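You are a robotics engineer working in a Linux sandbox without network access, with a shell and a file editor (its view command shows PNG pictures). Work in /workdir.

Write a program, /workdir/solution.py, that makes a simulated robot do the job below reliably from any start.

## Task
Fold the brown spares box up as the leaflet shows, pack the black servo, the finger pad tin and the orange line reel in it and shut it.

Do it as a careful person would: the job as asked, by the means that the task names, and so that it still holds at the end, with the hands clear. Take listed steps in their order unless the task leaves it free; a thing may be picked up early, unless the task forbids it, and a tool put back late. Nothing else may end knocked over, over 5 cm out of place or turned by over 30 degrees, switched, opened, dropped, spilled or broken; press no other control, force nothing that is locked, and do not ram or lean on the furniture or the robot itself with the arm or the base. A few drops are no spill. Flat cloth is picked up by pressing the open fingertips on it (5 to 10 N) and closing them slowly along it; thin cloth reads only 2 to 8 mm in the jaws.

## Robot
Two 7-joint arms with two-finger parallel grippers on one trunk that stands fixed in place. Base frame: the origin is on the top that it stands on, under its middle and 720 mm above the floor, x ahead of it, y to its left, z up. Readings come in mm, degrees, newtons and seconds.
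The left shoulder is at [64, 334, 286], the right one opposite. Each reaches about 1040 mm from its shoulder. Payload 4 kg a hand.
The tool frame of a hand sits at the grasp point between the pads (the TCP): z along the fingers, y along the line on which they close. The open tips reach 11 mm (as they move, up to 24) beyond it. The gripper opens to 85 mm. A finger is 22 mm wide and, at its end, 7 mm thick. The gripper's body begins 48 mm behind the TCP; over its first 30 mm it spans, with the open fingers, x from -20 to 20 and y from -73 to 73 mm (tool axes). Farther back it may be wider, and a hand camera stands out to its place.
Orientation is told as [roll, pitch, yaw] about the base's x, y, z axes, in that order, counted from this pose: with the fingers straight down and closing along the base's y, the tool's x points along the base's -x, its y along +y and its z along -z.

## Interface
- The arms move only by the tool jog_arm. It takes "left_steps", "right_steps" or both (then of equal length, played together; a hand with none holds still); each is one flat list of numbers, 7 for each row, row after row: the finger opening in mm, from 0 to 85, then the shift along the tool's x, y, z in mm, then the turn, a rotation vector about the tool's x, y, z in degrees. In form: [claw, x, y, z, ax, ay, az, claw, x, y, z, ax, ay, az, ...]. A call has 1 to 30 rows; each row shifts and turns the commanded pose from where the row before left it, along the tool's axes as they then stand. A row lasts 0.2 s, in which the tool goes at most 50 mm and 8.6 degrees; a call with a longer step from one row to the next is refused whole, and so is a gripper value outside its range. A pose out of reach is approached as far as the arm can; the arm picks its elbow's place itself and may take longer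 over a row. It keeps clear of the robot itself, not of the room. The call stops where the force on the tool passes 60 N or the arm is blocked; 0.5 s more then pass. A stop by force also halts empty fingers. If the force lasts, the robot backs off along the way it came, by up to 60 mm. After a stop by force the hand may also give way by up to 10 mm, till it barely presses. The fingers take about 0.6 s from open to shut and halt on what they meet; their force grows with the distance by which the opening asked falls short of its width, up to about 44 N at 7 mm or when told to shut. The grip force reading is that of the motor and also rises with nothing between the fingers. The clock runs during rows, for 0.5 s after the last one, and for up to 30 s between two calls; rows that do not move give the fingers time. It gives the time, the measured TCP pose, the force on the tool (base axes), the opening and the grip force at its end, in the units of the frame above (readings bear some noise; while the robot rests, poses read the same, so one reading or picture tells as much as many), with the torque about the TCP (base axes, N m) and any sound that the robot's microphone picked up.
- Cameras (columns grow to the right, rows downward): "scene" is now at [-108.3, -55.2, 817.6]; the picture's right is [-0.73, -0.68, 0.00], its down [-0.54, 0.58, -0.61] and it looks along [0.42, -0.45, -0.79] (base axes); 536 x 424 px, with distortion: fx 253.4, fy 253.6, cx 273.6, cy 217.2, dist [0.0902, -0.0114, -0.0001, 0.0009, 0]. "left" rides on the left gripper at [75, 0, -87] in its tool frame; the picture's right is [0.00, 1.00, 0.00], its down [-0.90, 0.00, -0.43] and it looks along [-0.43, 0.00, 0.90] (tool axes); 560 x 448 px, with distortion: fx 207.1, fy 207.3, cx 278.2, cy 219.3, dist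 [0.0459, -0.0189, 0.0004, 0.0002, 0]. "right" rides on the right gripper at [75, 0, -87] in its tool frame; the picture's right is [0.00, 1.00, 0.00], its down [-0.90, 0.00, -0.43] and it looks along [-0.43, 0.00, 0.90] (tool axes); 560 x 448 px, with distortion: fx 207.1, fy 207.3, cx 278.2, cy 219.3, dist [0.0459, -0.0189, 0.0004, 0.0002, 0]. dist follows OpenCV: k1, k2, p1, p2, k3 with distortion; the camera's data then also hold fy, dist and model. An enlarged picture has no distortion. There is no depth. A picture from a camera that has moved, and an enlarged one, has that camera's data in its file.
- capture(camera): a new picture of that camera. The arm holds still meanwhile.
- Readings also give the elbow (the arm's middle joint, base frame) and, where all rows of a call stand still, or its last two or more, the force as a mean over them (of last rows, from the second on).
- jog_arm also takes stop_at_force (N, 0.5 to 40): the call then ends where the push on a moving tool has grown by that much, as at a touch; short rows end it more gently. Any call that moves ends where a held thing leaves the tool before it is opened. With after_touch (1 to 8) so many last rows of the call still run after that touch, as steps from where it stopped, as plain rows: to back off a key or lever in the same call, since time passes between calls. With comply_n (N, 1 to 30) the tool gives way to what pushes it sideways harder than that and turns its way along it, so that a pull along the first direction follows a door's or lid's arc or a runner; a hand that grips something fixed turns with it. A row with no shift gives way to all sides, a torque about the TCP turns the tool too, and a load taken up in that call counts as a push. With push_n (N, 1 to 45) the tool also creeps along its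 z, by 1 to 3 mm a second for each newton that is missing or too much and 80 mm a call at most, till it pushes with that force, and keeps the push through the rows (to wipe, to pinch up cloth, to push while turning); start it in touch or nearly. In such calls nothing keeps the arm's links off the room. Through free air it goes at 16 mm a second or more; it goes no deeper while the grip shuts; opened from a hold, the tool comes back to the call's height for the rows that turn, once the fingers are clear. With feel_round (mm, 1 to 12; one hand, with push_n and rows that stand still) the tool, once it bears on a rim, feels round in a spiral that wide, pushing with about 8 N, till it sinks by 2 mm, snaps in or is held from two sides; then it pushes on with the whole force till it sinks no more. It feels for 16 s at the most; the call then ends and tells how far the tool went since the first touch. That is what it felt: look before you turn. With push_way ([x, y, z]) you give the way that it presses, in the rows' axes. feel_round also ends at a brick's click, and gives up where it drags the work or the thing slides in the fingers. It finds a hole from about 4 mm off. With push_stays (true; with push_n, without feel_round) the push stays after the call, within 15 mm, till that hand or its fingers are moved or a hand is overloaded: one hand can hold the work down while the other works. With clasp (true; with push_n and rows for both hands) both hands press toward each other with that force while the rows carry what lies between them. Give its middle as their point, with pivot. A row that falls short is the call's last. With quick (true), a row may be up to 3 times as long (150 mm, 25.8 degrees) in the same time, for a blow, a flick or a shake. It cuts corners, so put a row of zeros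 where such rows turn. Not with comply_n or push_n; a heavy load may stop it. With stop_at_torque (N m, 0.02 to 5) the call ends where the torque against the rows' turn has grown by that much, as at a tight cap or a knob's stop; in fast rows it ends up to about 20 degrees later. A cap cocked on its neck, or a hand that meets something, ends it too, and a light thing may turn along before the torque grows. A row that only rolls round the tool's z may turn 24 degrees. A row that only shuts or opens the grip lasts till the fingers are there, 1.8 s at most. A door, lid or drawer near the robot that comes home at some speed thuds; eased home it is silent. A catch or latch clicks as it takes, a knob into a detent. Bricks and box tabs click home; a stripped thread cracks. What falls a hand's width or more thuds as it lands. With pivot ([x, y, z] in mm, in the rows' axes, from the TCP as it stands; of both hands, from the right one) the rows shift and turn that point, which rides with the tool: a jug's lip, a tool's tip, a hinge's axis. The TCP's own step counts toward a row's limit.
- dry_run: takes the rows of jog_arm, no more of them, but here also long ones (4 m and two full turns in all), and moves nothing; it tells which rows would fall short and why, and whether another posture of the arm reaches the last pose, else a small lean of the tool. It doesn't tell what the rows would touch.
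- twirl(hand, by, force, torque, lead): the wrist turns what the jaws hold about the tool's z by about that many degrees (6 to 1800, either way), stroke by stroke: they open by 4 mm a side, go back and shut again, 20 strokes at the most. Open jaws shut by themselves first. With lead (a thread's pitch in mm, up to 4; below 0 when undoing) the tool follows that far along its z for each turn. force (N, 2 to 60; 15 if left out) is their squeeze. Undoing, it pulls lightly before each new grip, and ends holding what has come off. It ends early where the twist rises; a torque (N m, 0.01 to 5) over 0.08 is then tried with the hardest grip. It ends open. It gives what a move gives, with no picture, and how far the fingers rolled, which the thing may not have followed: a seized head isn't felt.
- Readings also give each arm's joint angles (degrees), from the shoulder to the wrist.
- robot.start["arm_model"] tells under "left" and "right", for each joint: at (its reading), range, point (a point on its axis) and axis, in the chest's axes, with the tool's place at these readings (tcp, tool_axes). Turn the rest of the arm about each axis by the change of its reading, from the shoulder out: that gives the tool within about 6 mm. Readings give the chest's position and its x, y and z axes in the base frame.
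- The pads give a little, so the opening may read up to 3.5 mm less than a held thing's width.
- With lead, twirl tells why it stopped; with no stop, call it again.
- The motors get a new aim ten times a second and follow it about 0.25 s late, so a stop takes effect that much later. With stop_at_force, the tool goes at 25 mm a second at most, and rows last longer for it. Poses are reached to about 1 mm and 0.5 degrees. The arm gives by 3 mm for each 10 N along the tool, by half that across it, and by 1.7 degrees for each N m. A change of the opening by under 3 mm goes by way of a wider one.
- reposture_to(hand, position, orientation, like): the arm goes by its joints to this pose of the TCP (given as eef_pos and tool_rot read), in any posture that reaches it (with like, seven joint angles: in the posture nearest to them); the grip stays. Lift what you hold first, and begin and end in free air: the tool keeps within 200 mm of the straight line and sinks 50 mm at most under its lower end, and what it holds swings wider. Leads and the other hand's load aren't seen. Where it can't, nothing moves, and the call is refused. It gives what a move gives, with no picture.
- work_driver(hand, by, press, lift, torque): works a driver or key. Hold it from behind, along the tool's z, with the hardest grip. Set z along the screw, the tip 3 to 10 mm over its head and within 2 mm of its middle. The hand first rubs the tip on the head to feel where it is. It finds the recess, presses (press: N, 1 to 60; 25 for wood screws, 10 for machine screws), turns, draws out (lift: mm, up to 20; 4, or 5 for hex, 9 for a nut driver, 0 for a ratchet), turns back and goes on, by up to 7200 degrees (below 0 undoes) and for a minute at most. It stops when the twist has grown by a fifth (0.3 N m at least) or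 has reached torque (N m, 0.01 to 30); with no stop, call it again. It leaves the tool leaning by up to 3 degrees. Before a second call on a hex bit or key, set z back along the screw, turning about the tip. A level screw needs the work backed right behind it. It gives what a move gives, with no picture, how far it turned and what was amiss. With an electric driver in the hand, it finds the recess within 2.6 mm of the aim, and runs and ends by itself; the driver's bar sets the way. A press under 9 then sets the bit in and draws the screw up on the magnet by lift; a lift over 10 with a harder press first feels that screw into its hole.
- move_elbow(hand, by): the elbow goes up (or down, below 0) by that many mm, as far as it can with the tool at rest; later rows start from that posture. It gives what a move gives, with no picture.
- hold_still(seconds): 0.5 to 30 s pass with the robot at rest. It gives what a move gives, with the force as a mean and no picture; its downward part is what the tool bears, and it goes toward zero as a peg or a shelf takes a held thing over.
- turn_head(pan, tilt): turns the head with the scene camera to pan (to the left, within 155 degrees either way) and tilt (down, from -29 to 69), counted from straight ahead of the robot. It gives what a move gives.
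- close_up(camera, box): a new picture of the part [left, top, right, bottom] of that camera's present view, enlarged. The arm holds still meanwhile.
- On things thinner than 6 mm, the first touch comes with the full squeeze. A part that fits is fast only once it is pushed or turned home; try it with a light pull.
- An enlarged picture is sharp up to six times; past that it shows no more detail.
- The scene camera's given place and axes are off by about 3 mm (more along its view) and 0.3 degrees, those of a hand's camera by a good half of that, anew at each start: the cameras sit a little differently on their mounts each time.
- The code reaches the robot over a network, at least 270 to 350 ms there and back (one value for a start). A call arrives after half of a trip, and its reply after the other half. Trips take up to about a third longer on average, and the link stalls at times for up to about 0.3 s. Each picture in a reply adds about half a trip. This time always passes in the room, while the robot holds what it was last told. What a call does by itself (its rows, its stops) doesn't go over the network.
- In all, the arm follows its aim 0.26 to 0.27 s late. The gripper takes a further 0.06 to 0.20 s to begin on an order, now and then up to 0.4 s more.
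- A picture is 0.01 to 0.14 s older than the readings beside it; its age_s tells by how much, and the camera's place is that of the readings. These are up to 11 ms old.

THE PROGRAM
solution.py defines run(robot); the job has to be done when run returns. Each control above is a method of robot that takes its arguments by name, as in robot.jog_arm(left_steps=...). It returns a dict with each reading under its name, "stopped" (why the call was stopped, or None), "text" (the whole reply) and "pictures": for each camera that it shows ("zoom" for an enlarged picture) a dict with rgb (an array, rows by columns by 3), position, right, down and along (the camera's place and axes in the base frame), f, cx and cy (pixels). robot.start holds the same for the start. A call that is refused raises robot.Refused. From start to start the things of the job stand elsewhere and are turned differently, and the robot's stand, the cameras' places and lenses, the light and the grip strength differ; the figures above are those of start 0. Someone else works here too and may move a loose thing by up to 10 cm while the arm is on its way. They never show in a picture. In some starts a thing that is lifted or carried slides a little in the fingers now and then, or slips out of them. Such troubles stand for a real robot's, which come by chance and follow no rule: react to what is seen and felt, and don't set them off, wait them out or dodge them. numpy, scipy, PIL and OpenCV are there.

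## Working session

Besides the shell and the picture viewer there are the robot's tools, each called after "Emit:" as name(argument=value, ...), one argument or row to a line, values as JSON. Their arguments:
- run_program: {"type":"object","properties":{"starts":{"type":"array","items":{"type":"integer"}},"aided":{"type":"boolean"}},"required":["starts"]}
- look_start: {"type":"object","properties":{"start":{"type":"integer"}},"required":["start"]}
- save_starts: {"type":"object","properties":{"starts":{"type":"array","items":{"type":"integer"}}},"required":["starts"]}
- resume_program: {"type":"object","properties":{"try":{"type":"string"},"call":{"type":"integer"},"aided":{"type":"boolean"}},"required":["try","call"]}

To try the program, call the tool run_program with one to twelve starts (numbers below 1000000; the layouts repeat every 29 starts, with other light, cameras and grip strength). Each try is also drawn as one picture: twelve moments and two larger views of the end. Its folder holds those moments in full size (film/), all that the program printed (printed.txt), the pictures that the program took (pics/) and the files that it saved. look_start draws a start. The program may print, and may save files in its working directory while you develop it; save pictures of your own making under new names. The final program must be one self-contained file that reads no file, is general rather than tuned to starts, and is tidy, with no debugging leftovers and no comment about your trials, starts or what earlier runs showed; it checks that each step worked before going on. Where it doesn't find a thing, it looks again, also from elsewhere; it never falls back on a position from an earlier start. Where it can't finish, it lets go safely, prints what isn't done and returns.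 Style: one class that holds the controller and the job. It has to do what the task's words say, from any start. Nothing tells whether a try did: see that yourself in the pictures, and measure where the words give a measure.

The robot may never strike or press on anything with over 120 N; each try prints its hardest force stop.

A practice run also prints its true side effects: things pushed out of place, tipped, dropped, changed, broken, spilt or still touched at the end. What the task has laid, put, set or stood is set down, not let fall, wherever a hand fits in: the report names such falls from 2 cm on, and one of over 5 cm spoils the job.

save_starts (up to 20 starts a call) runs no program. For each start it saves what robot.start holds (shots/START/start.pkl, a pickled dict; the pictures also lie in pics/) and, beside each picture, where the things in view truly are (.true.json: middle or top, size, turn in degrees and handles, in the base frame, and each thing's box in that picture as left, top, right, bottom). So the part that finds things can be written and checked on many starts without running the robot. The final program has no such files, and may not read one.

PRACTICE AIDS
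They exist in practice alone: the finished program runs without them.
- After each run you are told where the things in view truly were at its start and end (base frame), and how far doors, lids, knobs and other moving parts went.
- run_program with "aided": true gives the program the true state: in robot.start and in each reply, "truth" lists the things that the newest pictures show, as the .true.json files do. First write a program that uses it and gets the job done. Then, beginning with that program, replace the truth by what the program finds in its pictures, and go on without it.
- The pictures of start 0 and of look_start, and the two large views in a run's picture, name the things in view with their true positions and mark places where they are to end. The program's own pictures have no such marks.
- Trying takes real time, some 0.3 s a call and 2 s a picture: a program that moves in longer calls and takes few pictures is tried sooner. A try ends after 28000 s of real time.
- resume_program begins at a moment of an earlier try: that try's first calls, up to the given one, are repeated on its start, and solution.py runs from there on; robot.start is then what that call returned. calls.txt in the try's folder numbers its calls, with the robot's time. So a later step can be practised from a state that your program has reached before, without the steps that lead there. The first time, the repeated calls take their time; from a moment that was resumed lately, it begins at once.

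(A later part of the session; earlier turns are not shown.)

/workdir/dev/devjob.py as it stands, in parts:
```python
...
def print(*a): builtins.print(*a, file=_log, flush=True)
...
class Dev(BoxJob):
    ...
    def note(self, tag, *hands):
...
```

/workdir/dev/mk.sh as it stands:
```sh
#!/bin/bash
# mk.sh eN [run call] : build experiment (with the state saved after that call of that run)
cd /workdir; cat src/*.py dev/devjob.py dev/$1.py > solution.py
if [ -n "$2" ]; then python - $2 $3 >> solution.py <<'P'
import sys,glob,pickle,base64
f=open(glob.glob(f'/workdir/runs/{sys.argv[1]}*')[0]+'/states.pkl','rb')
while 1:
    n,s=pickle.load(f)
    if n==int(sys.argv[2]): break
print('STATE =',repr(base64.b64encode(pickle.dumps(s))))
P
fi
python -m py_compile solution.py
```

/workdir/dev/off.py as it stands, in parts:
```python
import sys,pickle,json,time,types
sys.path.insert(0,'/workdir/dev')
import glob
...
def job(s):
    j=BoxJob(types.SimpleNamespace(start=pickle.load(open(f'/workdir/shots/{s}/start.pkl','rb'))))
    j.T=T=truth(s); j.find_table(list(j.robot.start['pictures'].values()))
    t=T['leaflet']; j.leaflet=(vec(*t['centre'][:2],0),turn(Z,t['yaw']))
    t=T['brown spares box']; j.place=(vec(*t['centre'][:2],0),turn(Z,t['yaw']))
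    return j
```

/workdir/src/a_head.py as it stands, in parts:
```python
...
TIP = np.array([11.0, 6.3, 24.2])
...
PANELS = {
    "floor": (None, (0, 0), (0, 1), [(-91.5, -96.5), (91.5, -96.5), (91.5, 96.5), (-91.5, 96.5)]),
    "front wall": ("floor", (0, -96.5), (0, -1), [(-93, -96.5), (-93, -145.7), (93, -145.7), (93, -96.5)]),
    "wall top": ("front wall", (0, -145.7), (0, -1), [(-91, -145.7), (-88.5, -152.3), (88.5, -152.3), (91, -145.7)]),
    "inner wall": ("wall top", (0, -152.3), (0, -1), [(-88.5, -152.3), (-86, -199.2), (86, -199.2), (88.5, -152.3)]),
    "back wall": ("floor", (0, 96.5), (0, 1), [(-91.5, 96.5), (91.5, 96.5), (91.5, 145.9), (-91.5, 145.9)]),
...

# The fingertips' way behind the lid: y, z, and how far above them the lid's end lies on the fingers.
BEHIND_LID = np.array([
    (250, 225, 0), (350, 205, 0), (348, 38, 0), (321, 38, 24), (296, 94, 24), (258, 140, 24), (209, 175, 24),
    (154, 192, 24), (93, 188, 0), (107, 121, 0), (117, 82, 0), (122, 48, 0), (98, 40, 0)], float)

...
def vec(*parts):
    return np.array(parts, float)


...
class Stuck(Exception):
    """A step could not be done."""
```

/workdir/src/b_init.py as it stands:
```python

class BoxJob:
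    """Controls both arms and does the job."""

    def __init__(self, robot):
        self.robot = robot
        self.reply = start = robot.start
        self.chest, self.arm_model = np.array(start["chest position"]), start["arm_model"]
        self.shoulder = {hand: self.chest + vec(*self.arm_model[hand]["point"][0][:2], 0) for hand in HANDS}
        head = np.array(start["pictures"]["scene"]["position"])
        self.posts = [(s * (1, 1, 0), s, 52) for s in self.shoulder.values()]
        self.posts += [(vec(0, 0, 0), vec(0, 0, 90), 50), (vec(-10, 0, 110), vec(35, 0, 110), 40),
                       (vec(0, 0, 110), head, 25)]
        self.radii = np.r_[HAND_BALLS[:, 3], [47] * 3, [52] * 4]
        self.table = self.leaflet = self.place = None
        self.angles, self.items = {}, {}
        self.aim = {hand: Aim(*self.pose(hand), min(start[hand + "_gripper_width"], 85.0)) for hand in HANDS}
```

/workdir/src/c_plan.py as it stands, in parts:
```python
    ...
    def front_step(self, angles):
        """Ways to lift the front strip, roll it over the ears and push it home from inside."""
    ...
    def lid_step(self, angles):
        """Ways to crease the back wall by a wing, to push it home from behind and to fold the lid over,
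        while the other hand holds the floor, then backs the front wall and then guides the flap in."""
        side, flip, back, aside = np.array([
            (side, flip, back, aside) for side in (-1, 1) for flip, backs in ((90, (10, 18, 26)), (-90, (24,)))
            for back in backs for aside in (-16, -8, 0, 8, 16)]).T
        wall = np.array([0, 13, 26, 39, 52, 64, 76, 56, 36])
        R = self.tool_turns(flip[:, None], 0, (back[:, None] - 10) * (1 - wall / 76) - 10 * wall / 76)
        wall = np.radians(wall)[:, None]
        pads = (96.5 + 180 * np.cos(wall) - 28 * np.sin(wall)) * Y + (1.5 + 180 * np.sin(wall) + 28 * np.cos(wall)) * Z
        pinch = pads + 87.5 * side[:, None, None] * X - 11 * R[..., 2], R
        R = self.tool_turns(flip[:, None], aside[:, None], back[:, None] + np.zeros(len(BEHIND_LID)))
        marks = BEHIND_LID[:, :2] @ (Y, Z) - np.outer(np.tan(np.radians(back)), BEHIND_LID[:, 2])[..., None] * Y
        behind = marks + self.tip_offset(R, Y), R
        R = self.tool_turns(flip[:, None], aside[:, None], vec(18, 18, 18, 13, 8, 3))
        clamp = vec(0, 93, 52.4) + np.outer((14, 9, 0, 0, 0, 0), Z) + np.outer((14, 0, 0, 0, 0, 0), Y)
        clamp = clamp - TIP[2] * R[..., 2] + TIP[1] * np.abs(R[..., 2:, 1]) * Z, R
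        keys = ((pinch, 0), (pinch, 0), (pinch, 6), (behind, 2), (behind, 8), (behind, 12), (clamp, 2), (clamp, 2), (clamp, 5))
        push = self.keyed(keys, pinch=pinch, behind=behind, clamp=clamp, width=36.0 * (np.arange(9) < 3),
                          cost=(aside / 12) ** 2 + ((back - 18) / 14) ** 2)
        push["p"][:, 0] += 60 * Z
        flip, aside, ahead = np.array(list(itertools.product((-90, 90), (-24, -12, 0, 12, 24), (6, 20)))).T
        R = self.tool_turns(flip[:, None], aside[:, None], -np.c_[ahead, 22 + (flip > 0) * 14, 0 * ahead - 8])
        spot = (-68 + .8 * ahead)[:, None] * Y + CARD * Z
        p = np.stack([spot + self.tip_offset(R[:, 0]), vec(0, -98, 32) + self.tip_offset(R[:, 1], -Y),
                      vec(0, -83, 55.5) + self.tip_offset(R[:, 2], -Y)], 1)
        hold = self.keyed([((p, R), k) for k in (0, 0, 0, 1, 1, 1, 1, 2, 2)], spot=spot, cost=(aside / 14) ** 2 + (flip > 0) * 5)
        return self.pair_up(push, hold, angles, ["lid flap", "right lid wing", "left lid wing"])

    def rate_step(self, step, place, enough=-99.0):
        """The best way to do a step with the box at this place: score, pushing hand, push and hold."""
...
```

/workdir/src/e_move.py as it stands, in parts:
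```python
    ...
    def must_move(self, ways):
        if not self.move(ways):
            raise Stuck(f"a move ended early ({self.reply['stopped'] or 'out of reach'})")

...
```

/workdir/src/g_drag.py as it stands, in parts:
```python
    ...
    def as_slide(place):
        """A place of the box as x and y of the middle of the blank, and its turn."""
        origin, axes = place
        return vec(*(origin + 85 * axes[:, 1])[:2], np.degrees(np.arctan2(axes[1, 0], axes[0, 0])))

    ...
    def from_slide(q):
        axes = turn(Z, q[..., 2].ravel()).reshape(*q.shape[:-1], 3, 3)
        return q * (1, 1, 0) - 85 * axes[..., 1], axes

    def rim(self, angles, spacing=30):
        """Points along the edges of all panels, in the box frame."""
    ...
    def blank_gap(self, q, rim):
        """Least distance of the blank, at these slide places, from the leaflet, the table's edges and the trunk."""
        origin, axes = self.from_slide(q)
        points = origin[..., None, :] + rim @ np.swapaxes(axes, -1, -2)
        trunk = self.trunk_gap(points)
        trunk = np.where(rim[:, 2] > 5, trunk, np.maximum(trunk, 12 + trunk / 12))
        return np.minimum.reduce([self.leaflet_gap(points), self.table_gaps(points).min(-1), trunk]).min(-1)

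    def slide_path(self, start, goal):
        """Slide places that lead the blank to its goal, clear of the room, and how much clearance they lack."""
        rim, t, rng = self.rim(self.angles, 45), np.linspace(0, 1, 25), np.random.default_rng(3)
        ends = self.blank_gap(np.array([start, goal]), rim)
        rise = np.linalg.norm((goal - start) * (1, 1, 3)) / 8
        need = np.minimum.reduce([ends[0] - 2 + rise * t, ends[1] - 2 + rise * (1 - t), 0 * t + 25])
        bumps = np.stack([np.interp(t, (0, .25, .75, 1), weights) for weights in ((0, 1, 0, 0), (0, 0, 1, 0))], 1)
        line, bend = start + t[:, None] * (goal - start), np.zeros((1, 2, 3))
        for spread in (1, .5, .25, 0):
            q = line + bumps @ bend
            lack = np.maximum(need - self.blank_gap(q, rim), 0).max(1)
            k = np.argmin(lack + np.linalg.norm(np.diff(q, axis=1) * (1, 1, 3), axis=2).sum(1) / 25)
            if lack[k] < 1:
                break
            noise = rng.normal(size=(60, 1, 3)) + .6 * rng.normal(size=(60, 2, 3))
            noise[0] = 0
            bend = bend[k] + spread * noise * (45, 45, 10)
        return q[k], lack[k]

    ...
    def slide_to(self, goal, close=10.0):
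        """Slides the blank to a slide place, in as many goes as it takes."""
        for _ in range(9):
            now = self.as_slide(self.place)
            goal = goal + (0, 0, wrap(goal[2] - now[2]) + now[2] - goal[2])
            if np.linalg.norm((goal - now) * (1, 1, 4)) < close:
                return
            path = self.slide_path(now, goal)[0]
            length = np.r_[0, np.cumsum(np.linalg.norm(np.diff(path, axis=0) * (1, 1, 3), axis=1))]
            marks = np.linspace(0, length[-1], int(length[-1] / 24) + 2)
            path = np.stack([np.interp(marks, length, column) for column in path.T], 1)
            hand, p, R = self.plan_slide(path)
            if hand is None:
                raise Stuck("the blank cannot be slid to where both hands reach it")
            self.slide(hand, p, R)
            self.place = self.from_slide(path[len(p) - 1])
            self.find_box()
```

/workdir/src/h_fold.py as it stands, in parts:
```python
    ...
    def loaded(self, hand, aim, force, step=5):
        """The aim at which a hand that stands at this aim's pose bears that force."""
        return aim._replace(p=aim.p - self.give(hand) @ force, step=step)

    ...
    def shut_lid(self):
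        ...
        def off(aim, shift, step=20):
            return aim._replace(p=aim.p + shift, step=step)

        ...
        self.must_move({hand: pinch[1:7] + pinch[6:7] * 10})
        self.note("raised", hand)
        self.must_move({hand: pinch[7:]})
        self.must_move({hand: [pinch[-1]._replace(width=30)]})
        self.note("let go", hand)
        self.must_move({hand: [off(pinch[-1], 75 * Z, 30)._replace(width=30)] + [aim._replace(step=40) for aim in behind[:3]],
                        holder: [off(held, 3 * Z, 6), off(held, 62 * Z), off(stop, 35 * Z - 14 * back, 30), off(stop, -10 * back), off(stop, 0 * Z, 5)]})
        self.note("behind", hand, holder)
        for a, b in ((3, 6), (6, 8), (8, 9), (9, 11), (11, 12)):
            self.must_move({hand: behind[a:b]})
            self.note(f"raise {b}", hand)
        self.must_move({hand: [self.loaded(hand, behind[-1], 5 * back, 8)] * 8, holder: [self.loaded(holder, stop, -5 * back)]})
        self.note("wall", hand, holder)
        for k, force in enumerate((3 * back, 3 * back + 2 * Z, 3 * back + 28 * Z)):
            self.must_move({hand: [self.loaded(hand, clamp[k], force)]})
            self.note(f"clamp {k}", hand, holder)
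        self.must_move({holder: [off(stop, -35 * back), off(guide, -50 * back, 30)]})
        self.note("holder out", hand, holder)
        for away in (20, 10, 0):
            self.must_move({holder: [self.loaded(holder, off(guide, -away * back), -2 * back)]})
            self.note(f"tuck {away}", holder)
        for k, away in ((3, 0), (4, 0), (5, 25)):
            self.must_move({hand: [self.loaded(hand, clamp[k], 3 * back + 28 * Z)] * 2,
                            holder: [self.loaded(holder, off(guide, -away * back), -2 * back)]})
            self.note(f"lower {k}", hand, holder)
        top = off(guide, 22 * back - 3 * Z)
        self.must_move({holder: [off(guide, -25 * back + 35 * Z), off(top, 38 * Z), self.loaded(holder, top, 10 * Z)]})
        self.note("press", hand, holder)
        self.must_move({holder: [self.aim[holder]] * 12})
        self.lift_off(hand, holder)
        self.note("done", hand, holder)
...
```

Emit:
resume_program(
  try="039_start17",
  call=232,
  aided=true,
)

```text
start 17: the program ran to its end; ended at 657 s after 37 calls; force stops 0; side effects: kit box lid is still touched; picture: runs/044_start17/film.png
truly, at the start (base frame, mm): brown spares box middle [259.0, 289.0, 2.0], turned 17.0 degrees; black servo middle [91.0, -174.0, 10.0], turned -64.0 degrees; brown spares box inside top [258.0, 291.0, 3.0], turned 17.0 degrees; finger pad tin middle [96.0, 142.0, 10.0], turned 12.0 degrees; orange line reel middle [238.0, -94.0, 10.0], turned 108.0 degrees; leaflet middle [530.0, 357.0, 133.0], turned -88.0 degrees; brown spares box right lid wing middle [288.0, 551.0, 2.0], turned to 0.0 degrees (shut 90.0, open 0.0); brown spares box inner wall middle [311.0, 121.0, 2.0], turned to 0.0 degrees (shut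 90.0, open 0.0); brown spares box right back ear middle [333.0, 439.0, 2.0], turned to 0.0 degrees (shut 90.0, open 0.0); brown spares box wall top middle [303.0, 147.0, 2.0], turned to -0.0 degrees (shut 90.0, open 0.0); brown spares box front wall middle [295.0, 173.0, 2.0], turned to -0.0 degrees (shut 90.0, open 0.0); brown spares box right front ear middle [406.0, 207.0, 2.0], turned to -0.0 degrees (shut 90.0, open 0.0); brown spares box left front ear middle [185.0, 138.0, 2.0], turned to -0.0 degrees (shut 90.0, open 0.0); brown spares box right side middle [370.0, 324.0, 2.0], turned to 0.0 degrees (shut 90.0, open 0.0); brown spares box lid middle [188.0, 516.0, 2.0], turned to 0.0 degrees (shut 90.0, open 0.0); brown spares box back wall middle [223.0, 405.0, 2.0], turned to -0.0 degrees (shut 90.0, open 0.0)
truly, at the end (base frame, mm): brown spares box middle [364.0, -153.0, 2.0], turned 11.0 degrees; black servo middle [357.0, -106.0, 13.0], turned -98.0 degrees; brown spares box inside top [364.0, -151.0, 3.0], turned 11.0 degrees; finger pad tin middle [323.0, -174.0, 13.0], turned 102.0 degrees; orange line reel middle [408.0, -157.0, 13.0], turned -64.0 degrees; brown spares box lid middle [347.0, -67.0, 141.0], turned to 14.8 degrees (shut 90.0, open 0.0); brown spares box back wall middle [345.0, -56.0, 26.0], turned to 84.0 degrees (shut 90.0, open 0.0); brown spares box wall top middle [382.0, -245.0, 50.0], turned to 91.2 degrees (shut 90.0, open 0.0); brown spares box right lid wing middle [436.0, -69.0, 141.0], turned to 90.4 degrees (shut 90.0, open 0.0); brown spares box right back ear middle [409.0, -49.0, 26.0], turned to 89.4 degrees (shut 90.0, open 0.0); brown spares box left lid wing middle [269.0, -102.0, 141.0], turned to 101.5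 degrees (shut 90.0, open 0.0); brown spares box inner wall middle [382.0, -241.0, 26.0], turned to 88.0 degrees (shut 90.0, open 0.0); brown spares box left back ear middle [283.0, -74.0, 26.0], turned to 89.5 degrees (shut 90.0, open 0.0); brown spares box front wall middle [383.0, -248.0, 26.0], turned to 89.4 degrees (shut 90.0, open 0.0); brown spares box right front ear middle [443.0, -233.0, 26.0], turned to 89.6 degrees (shut 90.0, open 0.0); brown spares box right side middle [454.0, -135.0, 26.0], turned to 89.6 degrees (shut 90.0, open 0.0)
truly, parts that move: brown spares box right lid wing turns from 90 (shut) to 0 (open) degrees: 0 at the start, 0 to 101.9 on the way, 90.4 at the end; brown spares box inner wall turns from 90 (shut) to 0 (open) degrees: 0 at the start, 0 to 98.8 on the way, 88 at the end; brown spares box right back ear turns from 90 (shut) to 0 (open) degrees: 0 at the start, 0 to 104.6 on the way, 89.4 at the end; brown spares box wall top turns from 90 (shut) to 0 (open) degrees: -0 at the start, -0 to 91.7 on the way, 91.2 at the end; brown spares box front wall turns from 90 (shut) to 0 (open) degrees: -0 at the start, -0 to 90.5 on the way, 89.4 at the end; brown spares box right front ear turns from 90 (shut) to 0 (open) degrees: -0 at the start, -0 to 90.9 on the way, 89.6 at the end; brown spares box left front ear turns from 90 (shut) to 0 (open) degrees: -0 at the start, -0 to -0 on the way, -0 at the end; brown spares box right side turns from 90 (shut) to 0 (open) degrees: 0 at the start, 0 to 89.7 on the way, 89.6 at the end
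```

```bash
cd /workdir; cat $(ls -d runs/*|tail -1)/log.txt | cut -c1-200 | tail -n +6
```

```text
243 597 raised: l tip[ 88.6 119.9 171.8] e[1 4 2] F[ 0  4 12] | BW80 lid-4 RLW89 LF53
245 601 let go: l tip[ 85.9 224.4 115.4] e[-2 -1 -2] F[1 0 0] w30.2/0.0 | lid7 RLW90
246 605 behind: l tip[  4.4 360.4  41.2] e[ 4  2 -2] F[ 0  0 -1] r tip[   1.2 -108.1   34.9] e[ 1  0 -1] F[ 0 -1 -1] | lid6
247 608 raise 6: l tip[ -0.9 262.2 142. ] e[-1  1 -3] F[0 0 1] | BW40 lid8
248 610 raise 8: l tip[  1.8 157.2 193.2] e[ 2  0 -4] F[0 1 0] | BW65 lid14
249 612 raise 9: l tip[  0.5 104.6 189.7] e[ 0  1 -3] F[ 0  1 -1] | BW78 lid18
250 615 raise 11: l tip[ -0.6 131.2  84.6] e[-1  3 -2] F[0 0 0] | BW73 LF55
251 616 raise 12: l tip[  0.1 135.   49. ] e[ 0  2 -4] F[0 1 0] | lid16
252 619 wall: l tip[ -0.1 108.8  42. ] e[ 0  2 -4] F[0 4 1] r tip[   0.  -106.7   35.7] e[ 1 -1  0] F[ 0 -3  1] | BW90 lid9
253 621 clamp 0: l tip[  1.4 108.3  62.8] e[ 1  3 -6] F[0 2 0] r tip[   0.4 -105.7   35.5] e[1 0 0] F[ 0 -2  0] |  | box [1. 5.] -1.0 6
254 622 clamp 1: l tip[  1.  101.1  56.7] e[ 1  9 -6] F[ 0 13  0] r tip[   1.7 -112.7   35.9] e[ 2 -7  0] F[  0 -14   1] | LBE94 RBE94 | box [ 1. -2.] 0.0 4
255 624 clamp 2: l tip[ -0.8 102.2  38.7] e[ 2  7 -2] F[-1 13  7] r tip[   1.9 -112.6   36.1] e[ 2 -7  0] F[ -1 -13   1] | LBE105 RBE105 | box [ 1. -5.] 0.0 
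256 626 holder out: l tip[-2.1 96.4 36.4] e[ 1  1 -4] F[ 0 -1  1] r tip[   0.2 -144.    55.6] e[ 0  0 -1] F[-1  0  0] | BW81 LBE90 RBE89 lid12 | box [ -3. -23.] -1.0 
257 628 tuck 20: r tip[   0.9 -111.9   56. ] e[ 1  1 -1] F[ 0 -1  0] |  | box [ -3. -23.] -1.0 
258 630 tuck 10: r tip[   1.5 -102.1   54.9] e[ 1  1 -2] F[0 0 0] |  | box [ -3. -23.] -1.0 
259 631 tuck 0: r tip[  0.9 -92.   56.5] e[ 1  1 -1] F[0 0 0] |  | box [ -3. -23.] -1.0 
260 632 lower 3: l tip[-2.3 97.2 37.3] e[ 0  2 -3] F[0 0 0] r tip[  1.  -92.1  56.5] e[ 1  1 -1] F[0 0 0] | BW83 lid14 | box [ -3. -23.] -1.0 
261 634 lower 4: l tip[-1.4 96.7 37.2] e[ 1  1 -3] F[0 2 0] r tip[  0.9 -92.2  56.4] e[ 1  1 -1] F[1 0 1] | BW87 lid15 | box [ -3. -23.] -1.0 
262 635 lower 5: l tip[-1.3 96.5 36.7] e[ 1  1 -4] F[0 1 0] r tip[   1.4 -117.4   55.8] e[ 1  1 -1] F[0 1 0] | BW90 lid16 | box [ -3. -24.] -1.0 
263 639 press: l tip[-1.3 96.4 36.7] e[ 1  1 -4] F[0 0 0] r tip[ -0.5 -72.2  49.4] e[ 1  0 -1] F[-1  0  0] | BW87 lid14 | box [ -6. -30.] -4.0 
265 644 done: l tip[ 0.6 95.4 89.1] e[ 2 -1 -3] F[0 0 0] r tip[  1.7 -71.7 103.4] e[ 2  0 -1] F[0 0 0] | BW84 lid15 | box [ -6. -30.] -4.0 
266 655 later: |  | box [ -6. -30.] -4.0 
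269 656 end: |  | box [ -6. -30.] -4.0 
```

```bash
cd /workdir
python - <<'E'
s=open('/workdir/src/a_head.py').read()
s=s.replace("(154, 192, 24), (93, 188, 0), (107, 121, 0), (117, 82, 0), (122, 48, 0), (98, 40, 0)], float)","(154, 192, 24), (93, 190, 0), (50, 175, 0), (24, 146, 0), (22, 110, 0), (44, 78, 0), (68, 63, 0)], float)")
open('/workdir/src/a_head.py','w').write(s)
s=open('/workdir/src/c_plan.py').read()
s=s.replace("""vec(18, 18, 18, 13, 8, 3))
        clamp = vec(0, 93, 52.4) + np.outer((14, 9, 0, 0, 0, 0), Z) + np.outer((14, 0, 0, 0, 0, 0), Y)
        clamp = clamp - TIP[2] * R[..., 2]""","""vec(18, 13, 8, 3))
        clamp = vec(0, 92, 52.4) - TIP[2] * R[..., 2]""")
s=s.replace("(behind, 8), (behind, 12), (clamp, 2), (clamp, 2), (clamp, 5))","(behind, 8), (behind, 10), (behind, 11), (clamp, 0), (clamp, 3))")
open('/workdir/src/c_plan.py','w').write(s)
s=open('/workdir/src/h_fold.py').read()
a=s.index("        for a, b in ((3, 6), (6, 8), (8, 9), (9, 11), (11, 12)):"); b=s.index("        self.must_move({holder: [off(stop, -35 * back)")
s=s[:a]+'''        for a, b in ((3, 9), (9, 10), (10, 11), (11, 12), (12, 13), (13, 14)):
            self.must_move({hand: behind[a:b]})
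            self.note(f"raise {b}", hand, holder)
        for force in (6, 28):
            self.must_move({hand: [self.loaded(hand, clamp[0], force * Z)]})
            self.note(f"clamp {force}", hand, holder)
'''+s[b:]
s=s.replace("((3, 0), (4, 0), (5, 25))","((1, 0), (2, 0), (3, 25))").replace("clamp[k], 3 * back + 28 * Z)","clamp[k], 28 * Z)")
open('/workdir/src/h_fold.py','w').write(s)
E
bash dev/mk.sh e14 039 232; python dev/fake.py 17 2>&1 | cut -c1-150 | sed 's/e\[0 0 0\] F\[0 0 0\]//g; s/| box.*//' | grep -i "plan\|error\|stuck\|end\|clamp"
```

```text
  plan 8 left push x [ 0.   1.  -0.1] z [ 0.  -0.1 -1. ] [ 87.5 278.  100.4] hold [  0.  -63.2   3. ] x [-0.  -1.  -0.1] z [ 0.   0.1 -1. ]
253 53 clamp 6: l tip[-0.6 91.7 50.7]  r tip[   0.  -108.2   36.1]  |  
254 54 clamp 28: l tip[-2.6 90.5 38.5]  r tip[   0.  -108.2   36.1]  |  
268 75 end: |  
```

Emit:
resume_program(
  try="039_start17",
  call=232,
  aided=true,
)

```text
start 17: the program ran to its end; ended at 654 s after 36 calls; force stops 0; side effects: none; picture: runs/045_start17/film.png
truly, at the start (base frame, mm): brown spares box middle [259.0, 289.0, 2.0], turned 17.0 degrees; black servo middle [91.0, -174.0, 10.0], turned -64.0 degrees; brown spares box inside top [258.0, 291.0, 3.0], turned 17.0 degrees; finger pad tin middle [96.0, 142.0, 10.0], turned 12.0 degrees; orange line reel middle [238.0, -94.0, 10.0], turned 108.0 degrees; leaflet middle [530.0, 357.0, 133.0], turned -88.0 degrees; brown spares box right lid wing middle [288.0, 551.0, 2.0], turned to 0.0 degrees (shut 90.0, open 0.0); brown spares box inner wall middle [311.0, 121.0, 2.0], turned to 0.0 degrees (shut 90.0, open 0.0); brown spares box right back ear middle [333.0, 439.0, 2.0], turned to 0.0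 degrees (shut 90.0, open 0.0); brown spares box wall top middle [303.0, 147.0, 2.0], turned to -0.0 degrees (shut 90.0, open 0.0); brown spares box front wall middle [295.0, 173.0, 2.0], turned to -0.0 degrees (shut 90.0, open 0.0); brown spares box right front ear middle [406.0, 207.0, 2.0], turned to -0.0 degrees (shut 90.0, open 0.0); brown spares box left front ear middle [185.0, 138.0, 2.0], turned to -0.0 degrees (shut 90.0, open 0.0); brown spares box right side middle [370.0, 324.0, 2.0], turned to 0.0 degrees (shut 90.0, open 0.0); brown spares box lid middle [188.0, 516.0, 2.0], turned to 0.0 degrees (shut 90.0, open 0.0); brown spares box back wall middle [223.0, 405.0, 2.0], turned to -0.0 degrees (shut 90.0, open 0.0)
truly, at the end (base frame, mm): brown spares box middle [361.0, -119.0, 2.0], turned 15.0 degrees; black servo middle [351.0, -72.0, 13.0], turned -94.0 degrees; brown spares box inside top [361.0, -117.0, 3.0], turned 15.0 degrees; finger pad tin middle [322.0, -143.0, 13.0], turned 106.0 degrees; orange line reel middle [406.0, -120.0, 13.0], turned -60.0 degrees; brown spares box wall top middle [386.0, -209.0, 51.0], turned to 90.9 degrees (shut 90.0, open 0.0); brown spares box back wall middle [336.0, -24.0, 26.0], turned to 87.5 degrees (shut 90.0, open 0.0); brown spares box lid flap middle [384.0, -201.0, 26.0], turned to 86.0 degrees (shut 90.0, open 0.0); brown spares box inner wall middle [385.0, -205.0, 26.0], turned to 88.3 degrees (shut 90.0, open 0.0); brown spares box front wall middle [387.0, -212.0, 26.0], turned to 89.4 degrees (shut 90.0, open 0.0); brown spares box lid middle [359.0, -112.0, 48.0], turned to 93.7 degrees (shut 90.0, open 0.0); brown spares box right back ear middle [399.0, -12.0, 26.0], turned to 89.4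 degrees (shut 90.0, open 0.0); brown spares box right front ear middle [446.0, -193.0, 26.0], turned to 89.6 degrees (shut 90.0, open 0.0); brown spares box left back ear middle [275.0, -45.0, 26.0], turned to 89.4 degrees (shut 90.0, open 0.0); brown spares box left lid wing middle [280.0, -136.0, 29.0], turned to 100.7 degrees (shut 90.0, open 0.0); brown spares box right lid wing middle [444.0, -92.0, 29.0], turned to 90.6 degrees (shut 90.0, open 0.0)
truly, parts that move: brown spares box right lid wing turns from 90 (shut) to 0 (open) degrees: 0 at the start, 0 to 101.9 on the way, 90.6 at the end; brown spares box inner wall turns from 90 (shut) to 0 (open) degrees: 0 at the start, 0 to 98.8 on the way, 88.3 at the end; brown spares box right back ear turns from 90 (shut) to 0 (open) degrees: 0 at the start, 0 to 90 on the way, 89.4 at the end; brown spares box wall top turns from 90 (shut) to 0 (open) degrees: -0 at the start, -0 to 91.2 on the way, 90.9 at the end; brown spares box front wall turns from 90 (shut) to 0 (open) degrees: -0 at the start, -0 to 89.5 on the way, 89.4 at the end; brown spares box right front ear turns from 90 (shut) to 0 (open) degrees: -0 at the start, -0 to 89.6 on the way, 89.6 at the end; brown spares box left front ear turns from 90 (shut) to 0 (open) degrees: -0 at the start, -0 to -0 on the way, -0 at the end; brown spares box right side turns from 90 (shut) to 0 (open) degrees: 0 at the start, 0 to 89.7 on the way, 89.7 at the end
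```

```bash
cd /workdir; cat $(ls -d runs/*|tail -1)/log.txt | cut -c1-200 | tail -n +9
```

```text
247 610 raise 9: l tip[  1.  104.7 191.3] e[ 1  1 -4] F[ 0  1 -1] r tip[   0.7 -108.8   35.8] e[ 1 -1  0] F[0 0 0] | BW77 lid18
248 612 raise 10: l tip[  1.7  61.6 175.6] e[ 2  1 -4] F[-1  0  0] r tip[   0.8 -108.9   35.8] e[ 1 -1  0] F[0 0 0] | BW90 lid20
249 613 raise 11: l tip[  0.9  36.6 147.4] e[ 1  2 -4] F[-1  1  1] r tip[   0.7 -108.8   35.8] e[ 1 -1  0] F[ 0 -1  0] | lid35
250 615 raise 12: l tip[  1.   36.1 111.2] e[ 1  3 -4] F[1 0 2] r tip[   0.7 -108.8   35.8] e[ 1 -1  0] F[1 0 0] | lid48
251 616 raise 13: l tip[-0.2 56.  79.3] e[ 0  1 -4] F[-1  1  2] r tip[   0.7 -108.8   35.8] e[ 1 -1  0] F[0 0 0] | lid59
252 617 raise 14: l tip[ 1.1 81.  64.7] e[ 1  2 -3] F[1 0 4] r tip[   0.7 -108.8   35.8] e[ 1 -1  0] F[-1  1  0] | lid58
253 619 clamp 6: l tip[ 1.  92.4 53.7] e[2 0 3] F[-2  0 13] r tip[   0.7 -108.8   35.9] e[ 1 -1  0] F[0 0 0] | BW87 lid76
254 621 clamp 28: l tip[ 0.9 93.  53.5] e[ 4 -2 14] F[ 0  1 34] r tip[   0.7 -108.8   35.9] e[ 1 -1  0] F[0 0 0] | lid78
255 623 holder out: l tip[ 1.  93.  53.5] e[ 4 -3 14] F[-1  0 34] r tip[   0.5 -143.1   56.7] e[1 1 0] F[ 0  0 -2] | LLW101
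256 625 tuck 20: r tip[   0.3 -111.3   56. ] e[ 0  2 -1] F[-1  0  0] | lid76 LF74
257 626 tuck 10: r tip[   0.8 -101.8   57.2] e[1 1 0] F[ 0 -1  0] | LF88
258 628 tuck 0: r tip[  0.8 -94.9  58. ] e[ 1 -2  1] F[-2 -9  2] | lid77 LF95 | box [0. 0.] 0.0 2
259 629 lower 1: l tip[ 1.3 94.8 54. ] e[ 4  0 14] F[ 0  8 36] r tip[  0.9 -95.8  56.6] e[ 1 -3  0] F[ 0 -9 -2] |  | box [0. 1.] 0.0 1
260 630 lower 2: l tip[ 1.5 94.9 54.6] e[ 4  0 15] F[-1  7 36] r tip[  0.9 -95.7  56.5] e[ 1 -3 -1] F[ 0 -9 -1] |  | box [0. 1.] 0.0 1
261 632 lower 3: l tip[ 1.7 92.6 51.6] e[ 4 -3 12] F[ 1 -1 31] r tip[   0.4 -117.4   56.5] e[ 0  0 -1] F[ 0  1 -1] | lid91 LF88
262 636 press: l tip[ 1.5 92.4 51.6] e[ 4 -3 12] F[ 1  0 29] r tip[ -0.1 -71.1  49.6] e[ 1  1 -1] F[1 0 1] | lid94 LF86
264 641 done: l tip[  1.1  94.4 103.2] e[ 0  2 -3] F[0 0 0] r tip[ -0.5 -71.3 104.4] e[0 0 0] F[0 0 0] |  | box [-0.  3.] 0.0 
265 652 later: |  | box [-0.  3.] 0.0 
268 653 end: |  | box [-0.  3.] 0.0 
```

```bash
cd /workdir
cp -r src /tmp/src_045; cp $(ls runs/045*/pics/*zoom*.png | tail -1) /tmp/a.png
```

```text
(no output)
```

View /tmp/a.png

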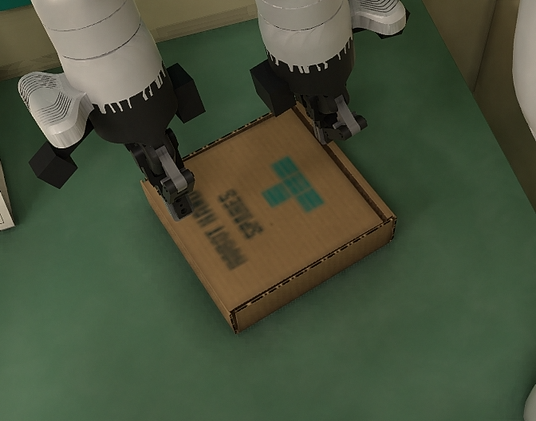

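```bash
cd /workdir; cat dev/off.py; python - <<'E'
s=open('/workdir/src/c_plan.py').read()
s=s.replace("vec(18, 13, 8, 3))\n        clamp = vec(0, 92, 52.4)","vec(24, 14, 4))\n        clamp = vec(0, 93, 53) ".rstrip())
s=s.replace("(clamp, 0), (clamp, 3))","(clamp, 0), (clamp, 2))").replace("0 * ahead - 8]","0 * ahead]")
open('/workdir/src/c_plan.py','w').write(s)
E
cat > src/g_place.py <<'E'

    # ------------------------------------------------------------------ choosing where to work

    def step_for(self, name, done):
        """The ways to do a step, with all the card standing that may stand by then."""
        key = name if done else "first " + name
        if key not in self.steps:
            stage = next(k for k, names in enumerate(STAGES) if name in names)
            angles = self.angles_after([other for names in STAGES[:stage + 1] for other in names if other != name and done])
            if name == "front wall":
                self.steps[key] = self.front_step(angles)
            elif name == "lid":
                self.steps[key] = self.lid_step(angles)
            else:
                self.steps[key] = (self.ear_step if "ear" in name else self.flap_step)(name, angles)
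        return self.steps[key]

    @staticmethod
    def angles_after(done):
        """The angles at which the panels stand after these steps."""
        angles = {}
        for name in done:
            if "side" in name:
                angles.update({name.replace("side", ear): -41 for ear in ("front ear", "back ear")})
            if name == "front wall":
                angles.update({"wall top": 90, "inner wall": 90})
            if name == "lid":
                angles.update({"back wall": 90, "lid flap": 90})
            angles[name] = 57 if name == "lid flap" else 90
        return angles

    @staticmethod
    def next_steps(done):
        """The steps of which any may come next."""
        return next(([name for name in names if name not in done] for names in STAGES if set(names) - set(done)), [])

    def steps_at(self, q, done, enough):
        """The steps that can be done in a row at a slide place, and the least of their scores."""
        names, least, failed = [], 35.0, set()
        while True:
            for name in self.next_steps(done + names):
                key = (name, not done + names, *q.round(1))
                if key not in self.scores:
                    self.scores[key] = self.rate_step(self.step_for(name, done + names), self.from_slide(q), 0.0)[0]
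                if self.scores[key] >= enough:
                    names.append(name)
                    least = min(least, self.scores[key])
                    break
            else:
                return names, least

    def candidates(self, now, done):
        """Slide places near both arms where the blank is clear of the room, the nearer ones likelier first."""
        turns = now[2:] if not done else 15 * (np.round(now[2] / 15) + np.arange(-11, 12))
        grid = np.arange(-420, 700, 20.0 if not done else 35.0)
        q = np.array(list(itertools.product(grid[grid > 100], grid[grid < 420], turns)))
        q = q[np.maximum(*(np.linalg.norm(q[:, :2] - s[:2], axis=1) for s in self.shoulder.values())) < 800]
        q = q[self.blank_gap(q, self.rim(self.angles_after(done), 60)) > 20]
        far = np.linalg.norm((q - now) * (1, 1, 3), axis=1)
        return q[np.argsort(far * np.random.default_rng(4).uniform(.4, 1, len(q)))]

    def find_place(self, now, done):
        """Where to do the next steps: the slide place, the way there and those steps."""
        found, begun = [], len(self.scores)
        for q in [now, *self.candidates(now, done)]:
            names, least = self.steps_at(q, done, 8.0)
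            if not names and not found:
                names, least = self.steps_at(q, done, 1.0)
            if names:
                travel = np.linalg.norm((q - now) * (1, 1, 3))
                found.append((12 * len(names) + min(least, 22) - travel / 30 - 10 * (travel > 0) - 40 * (least < 8), q, names))
            if found and len(self.scores) - begun > (500 if max(f[0] for f in found) > 10 else 1500):
                break
        for _, q, names in sorted(found, key=lambda f: -f[0])[:25]:
            path, lack = self.slide_path(now, q, self.angles_after(done))
            if lack < 8:
                return q, path, names
        raise Stuck("no place was found where both hands reach the " + self.next_steps(done)[0])

    def plan_work(self):
        """The places, the ways there and the steps at each, for all that is left to do."""
        plan, q, done = [], self.as_slide(self.place), list(self.done)
        while self.next_steps(done):
            q, path, names = self.find_place(q, done)
            plan.append((q, path, names))
            done += names
        return plan
E
python - <<'E'
s=open('/workdir/src/a_head.py').read()
s=s.replace('''
# The fingertips' way behind''','''
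# The folds in the leaflet's order; within a stage the order is free.
STAGES = (("right side", "left side"), ("right front ear", "left front ear", "right back ear", "left back ear"),
          ("front wall",), ("right lid wing", "left lid wing", "lid flap"), ("lid",))

# The fingertips' way behind''')
open('/workdir/src/a_head.py','w').write(s)
s=open('/workdir/src/b_init.py').read()
s=s.replace("        self.angles, self.items = {}, {}\n","        self.angles, self.items, self.steps, self.scores, self.done = {}, {}, {}, {}, []\n")
open('/workdir/src/b_init.py','w').write(s)
s=open('/workdir/src/g_drag.py').read()
s=s.replace("def slide_path(self, start, goal):","def slide_path(self, start, goal, angles):").replace("self.rim(self.angles, 45), np","self.rim(angles, 45), np").replace("self.slide_path(now, goal)[0]","self.slide_path(now, goal, self.angles)[0]")
open('/workdir/src/g_drag.py','w').write(s)
E
cat > /tmp/p.py <<'E'
import sys,time; sys.path.insert(0,'/workdir/dev')
import os; os.environ['OMP_NUM_THREADS']='1'; os.environ['OPENBLAS_NUM_THREADS']='1'
from off import *
SH=lambda n: ''.join(w[0] for w in n.split()).upper()
for s in eval(sys.argv[1]):
    j=job(s); t=time.time(); out=f"{s}: {j.as_slide(j.place).round().astype(int)}"
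    q,done=j.as_slide(j.place),[]
    try:
        while j.next_steps(done):
            q,path,names=j.find_place(q,done); least=j.steps_at(q,done,min(8,min(j.scores[(n,not done+names[:k],*q.round(1))] for k,n in enumerate(names))))[1]; done+=names
            out+=f" > {q.round().astype(int).tolist()}{','.join(map(SH,names))}({least:.0f})".replace(', ',',')
    except Exception as e: out+=f" FAIL {e!r}"
    print(out,f"{time.time()-t:.0f}s",flush=True)
E
(timeout 560 python /tmp/p.py "[17,0,1,4,25,22]" > /tmp/p1.txt 2>&1 &  timeout 560 python /tmp/p.py "[2,3,6,7,10,5]" > /tmp/p2.txt 2>&1; wait); cat /tmp/p1.txt /tmp/p2.txt
```

```text
import sys,pickle,json,time,types
sys.path.insert(0,'/workdir/dev')
import glob
src=''.join(open(f).read() for f in sorted(glob.glob('/workdir/src/*.py')))
exec(src)
from maps import truth
np.set_printoptions(precision=1,suppress=True,linewidth=200)
def job(s):
    j=BoxJob(types.SimpleNamespace(start=pickle.load(open(f'/workdir/shots/{s}/start.pkl','rb'))))
    j.T=T=truth(s); j.find_table(list(j.robot.start['pictures'].values()))
    t=T['leaflet']; j.leaflet=(vec(*t['centre'][:2],0),turn(Z,t['yaw']))
    t=T['brown spares box']; j.place=(vec(*t['centre'][:2],0),turn(Z,t['yaw']))
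    return j
17: [234 370  17] > [320,-20,17]RS,LS,RFE,RBE,LBE(23) > [350,-35,45]LFE,FW,RLW,LLW,LF(10) > [280,70,0]L(22) 27s
0: [ 192 -374   76] > [192,-374,76]RS(18) > [385,-385,45]LS,RFE,LFE,RBE(8) FAIL Stuck('no place was found where both hands reach the left back ear') 17s
1: [157 167  17] > [240,-80,17]RS,LS,RFE,RBE,LBE(10) > [245,280,0]LFE,FW,RLW,LLW,LF,L(11) 15s
4: [ 286 -344   18] > [286,-344,18]RS(14) > [420,-350,60]LS,RFE,LFE,LBE(13) > [350,-385,30]RBE,FW,RLW,LF(13) > [420,-350,60]LLW(18) > [315,-280,60]L(10) 14s
25: [ 55 -89  -1] > [55,-89,-1]RS(26) FAIL Stuck('no place was found where both hands reach the left side') 3s
22: [ 226 -329   64] > [226,-329,64]RS,LS,RFE,LFE,RBE(13) > [245,-140,15]LBE,FW(22) > [280,-350,15]RLW,LLW,LF(14) > [315,-280,60]L(10) 25s
2: [232 205  -5] > [232,205,-5]RS,LS,RFE(10) > [315,-105,45]LFE,RBE,LBE,FW,RLW,LLW,LF(10) > [245,105,0]L(22) 22s
3: [240 282  -5] > [240,282,-5]LS(23) > [280,-140,15]RS,RFE,RBE,LBE(18) > [315,-105,45]LFE,FW,RLW,LLW,LF(9) > [245,280,0]L(20) 18s
6: [ 182 -236   71] > [440,-340,71]RS,LS,RFE,LFE,LBE(9) > [385,-385,45]RBE,FW,LLW,LF(12) > [385,-315,-105]RLW,L(19) 19s
7: [ 264 -325   40] > [300,-280,40]LS,RS,RFE,LFE,RBE(8) > [420,-350,90]LBE,FW,RLW,LLW(4) > [455,-350,75]LF(26) > [420,-350,240]L(22) 19s
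10: [ 228 -340   56] > [228,-340,56]RS(21) > [420,-350,60]LS,RFE,LFE(16) > [315,-350,30]RBE(23) FAIL Stuck('no place was found where both hands reach the left back ear') 11s
5: [211 143 -17] > [211,143,-17]RS,LS,RFE(10) > [245,-140,15]RBE,LBE(22) > [315,-105,45]LFE,FW,RLW,LLW,LF(9) > [245,105,0]L(22) 15s
```

```bash
cd /workdir; cat > /tmp/f.py <<'E'
import sys,time; sys.path.insert(0,'/workdir/dev')
import os; os.environ['OMP_NUM_THREADS']='1'; os.environ['OPENBLAS_NUM_THREADS']='1'
from off import *
SH=lambda n: ''.join(w[0] for w in n.split()).upper()
s=int(sys.argv[1]); j=job(s); ALL=[n for st in STAGES for n in st]; now=j.as_slide(j.place)
q=j.candidates(now,ALL[:2]); res={}
print(s,len(q),'cands')
for n in (eval(sys.argv[2]) if len(sys.argv)>2 else ALL):
    st=j.step_for(n,['x']); sc=np.array([j.rate_step(st,j.from_slide(x),-10.)[0] for x in q]); res[n]=sc
    k=np.argsort(-sc)[:3]; print(SH(n),[(sc>t).sum() for t in (0,8,16)],[(q[i].astype(int).tolist(),round(sc[i])) for i in k],flush=True)
pickle.dump((q,res),open(f'/tmp/f{s}.pkl','wb'))
im=np.full((700,600,3),255,np.uint8); P=lambda p:(int(300-(p[1]+200)*.4),int(500-p[0]*.4))
for nx,ny,d in j.table: c=np.array([nx,ny])*d; t=np.array([-ny,nx])*2000; cv2.line(im,P(c-t),P(c+t),(0,150,0),1)
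o,A=j.leaflet; cv2.polylines(im,[np.array([P(o+A@(a*210,b*96,0)) for a,b in ((1,1),(1,-1),(-1,-1),(-1,1))])],True,(0,0,0),2)
for a,b,r in j.posts: cv2.circle(im,P(a),int(r*.4),(100,100,100),1)
for nme,v in PANELS.items(): cv2.polylines(im,[np.array([P(j.place[0]+j.place[1]@(x,y,0)) for x,y in v[3]])],True,(0,100,200),1)
for x in q: cv2.line(im,P(x),P(x[:2]+14*np.array([-np.sin(np.radians(x[2])),np.cos(np.radians(x[2]))])),(200,0,0),1)
cv2.imwrite(f'/tmp/f{s}.png',im)
E
(python /tmp/f.py 0 > /tmp/p1.txt 2>&1 & python /tmp/f.py 25 > /tmp/p2.txt 2>&1; wait); cat /tmp/p1.txt /tmp/p2.txt | sed 's/np.int64//g'; python -c "
import cv2,numpy as np; cv2.imwrite('/tmp/a.png',np.hstack([cv2.imread(f'/tmp/f{s}.png') for s in (0,25)]))"
```

```text
0 31 cands
RS [(8), (7), (0)] [([350, -280, 225], 13), ([385, -350, 225], 12), ([350, -315, 225], 12)]
LS [(16), (9), (4)] [([420, -350, 60], 17), ([420, -350, 45], 17), ([385, -350, 45], 16)]
RFE [(10), (10), (4)] [([280, -280, 30], 34), ([315, -350, 30], 23), ([280, -280, 210], 22)]
LFE [(23), (17), (10)] [([315, -280, 45], 33), ([280, -245, 45], 33), ([350, -315, 45], 29)]
RBE [(16), (13), (9)] [([385, -350, 225], 32), ([350, -315, 225], 27), ([350, -280, 225], 27)]
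LBE [(13), (11), (7)] [([245, -315, 210], 33), ([315, -385, 210], 32), ([280, -350, 210], 31)]
FW [(25), (22), (17)] [([350, -315, 45], 26), ([385, -350, 45], 26), ([420, -350, 45], 25)]
RLW [(14), (11), (5)] [([280, -245, 225], 20), ([315, -245, 225], 20), ([315, -280, 225], 19)]
LLW [(17), (13), (3)] [([245, -280, 210], 18), ([420, -350, 60], 18), ([280, -315, 210], 16)]
LF [(30), (28), (27)] [([280, -280, 210], 31), ([280, -245, 210], 31), ([315, -280, 225], 31)]
L [(15), (9), (3)] [([350, -280, 225], 21), ([315, -280, 225], 17), ([280, -315, 225], 16)]
25 6 cands
RS [(2), (1), (0)] [([315, 210, -45], 13), ([280, 245, -60], 2), ([210, 105, -15], -6)]
LS [(3), (1), (1)] [([315, 210, 135], 17), ([210, 105, -15], 6), ([315, 210, -45], 1)]
RFE [(1), (0), (0)] [([280, 245, -60], 3), ([315, 210, -45], -2), ([210, 105, -15], -8)]
LFE [(1), (1), (1)] [([315, 210, -45], 25), ([315, 210, 135], -4), ([210, 35, -15], -23)]
RBE [(3), (3), (3)] [([315, 210, -45], 34), ([280, 245, -60], 29), ([210, 105, -15], 19)]
LBE [(1), (1), (1)] [([315, 210, 135], 19), ([210, 35, -15], -11), ([210, 105, -15], -31)]
FW [(0), (0), (0)] [([280, 245, -60], -2), ([315, 210, 135], -4), ([315, 210, -45], -7)]
RLW [(6), (6), (4)] [([210, 70, -15], 19), ([210, 35, -15], 19), ([210, 105, -15], 18)]
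LLW [(2), (1), (1)] [([210, 35, -15], 19), ([210, 70, -15], 2), ([315, 210, 135], -6)]
LF [(5), (3), (3)] [([210, 35, -15], 26), ([210, 70, -15], 26), ([210, 105, -15], 16)]
L [(0), (0), (0)] [([315, 210, 135], -14), ([210, 70, -15], -99), ([280, 245, -60], -99)]
```

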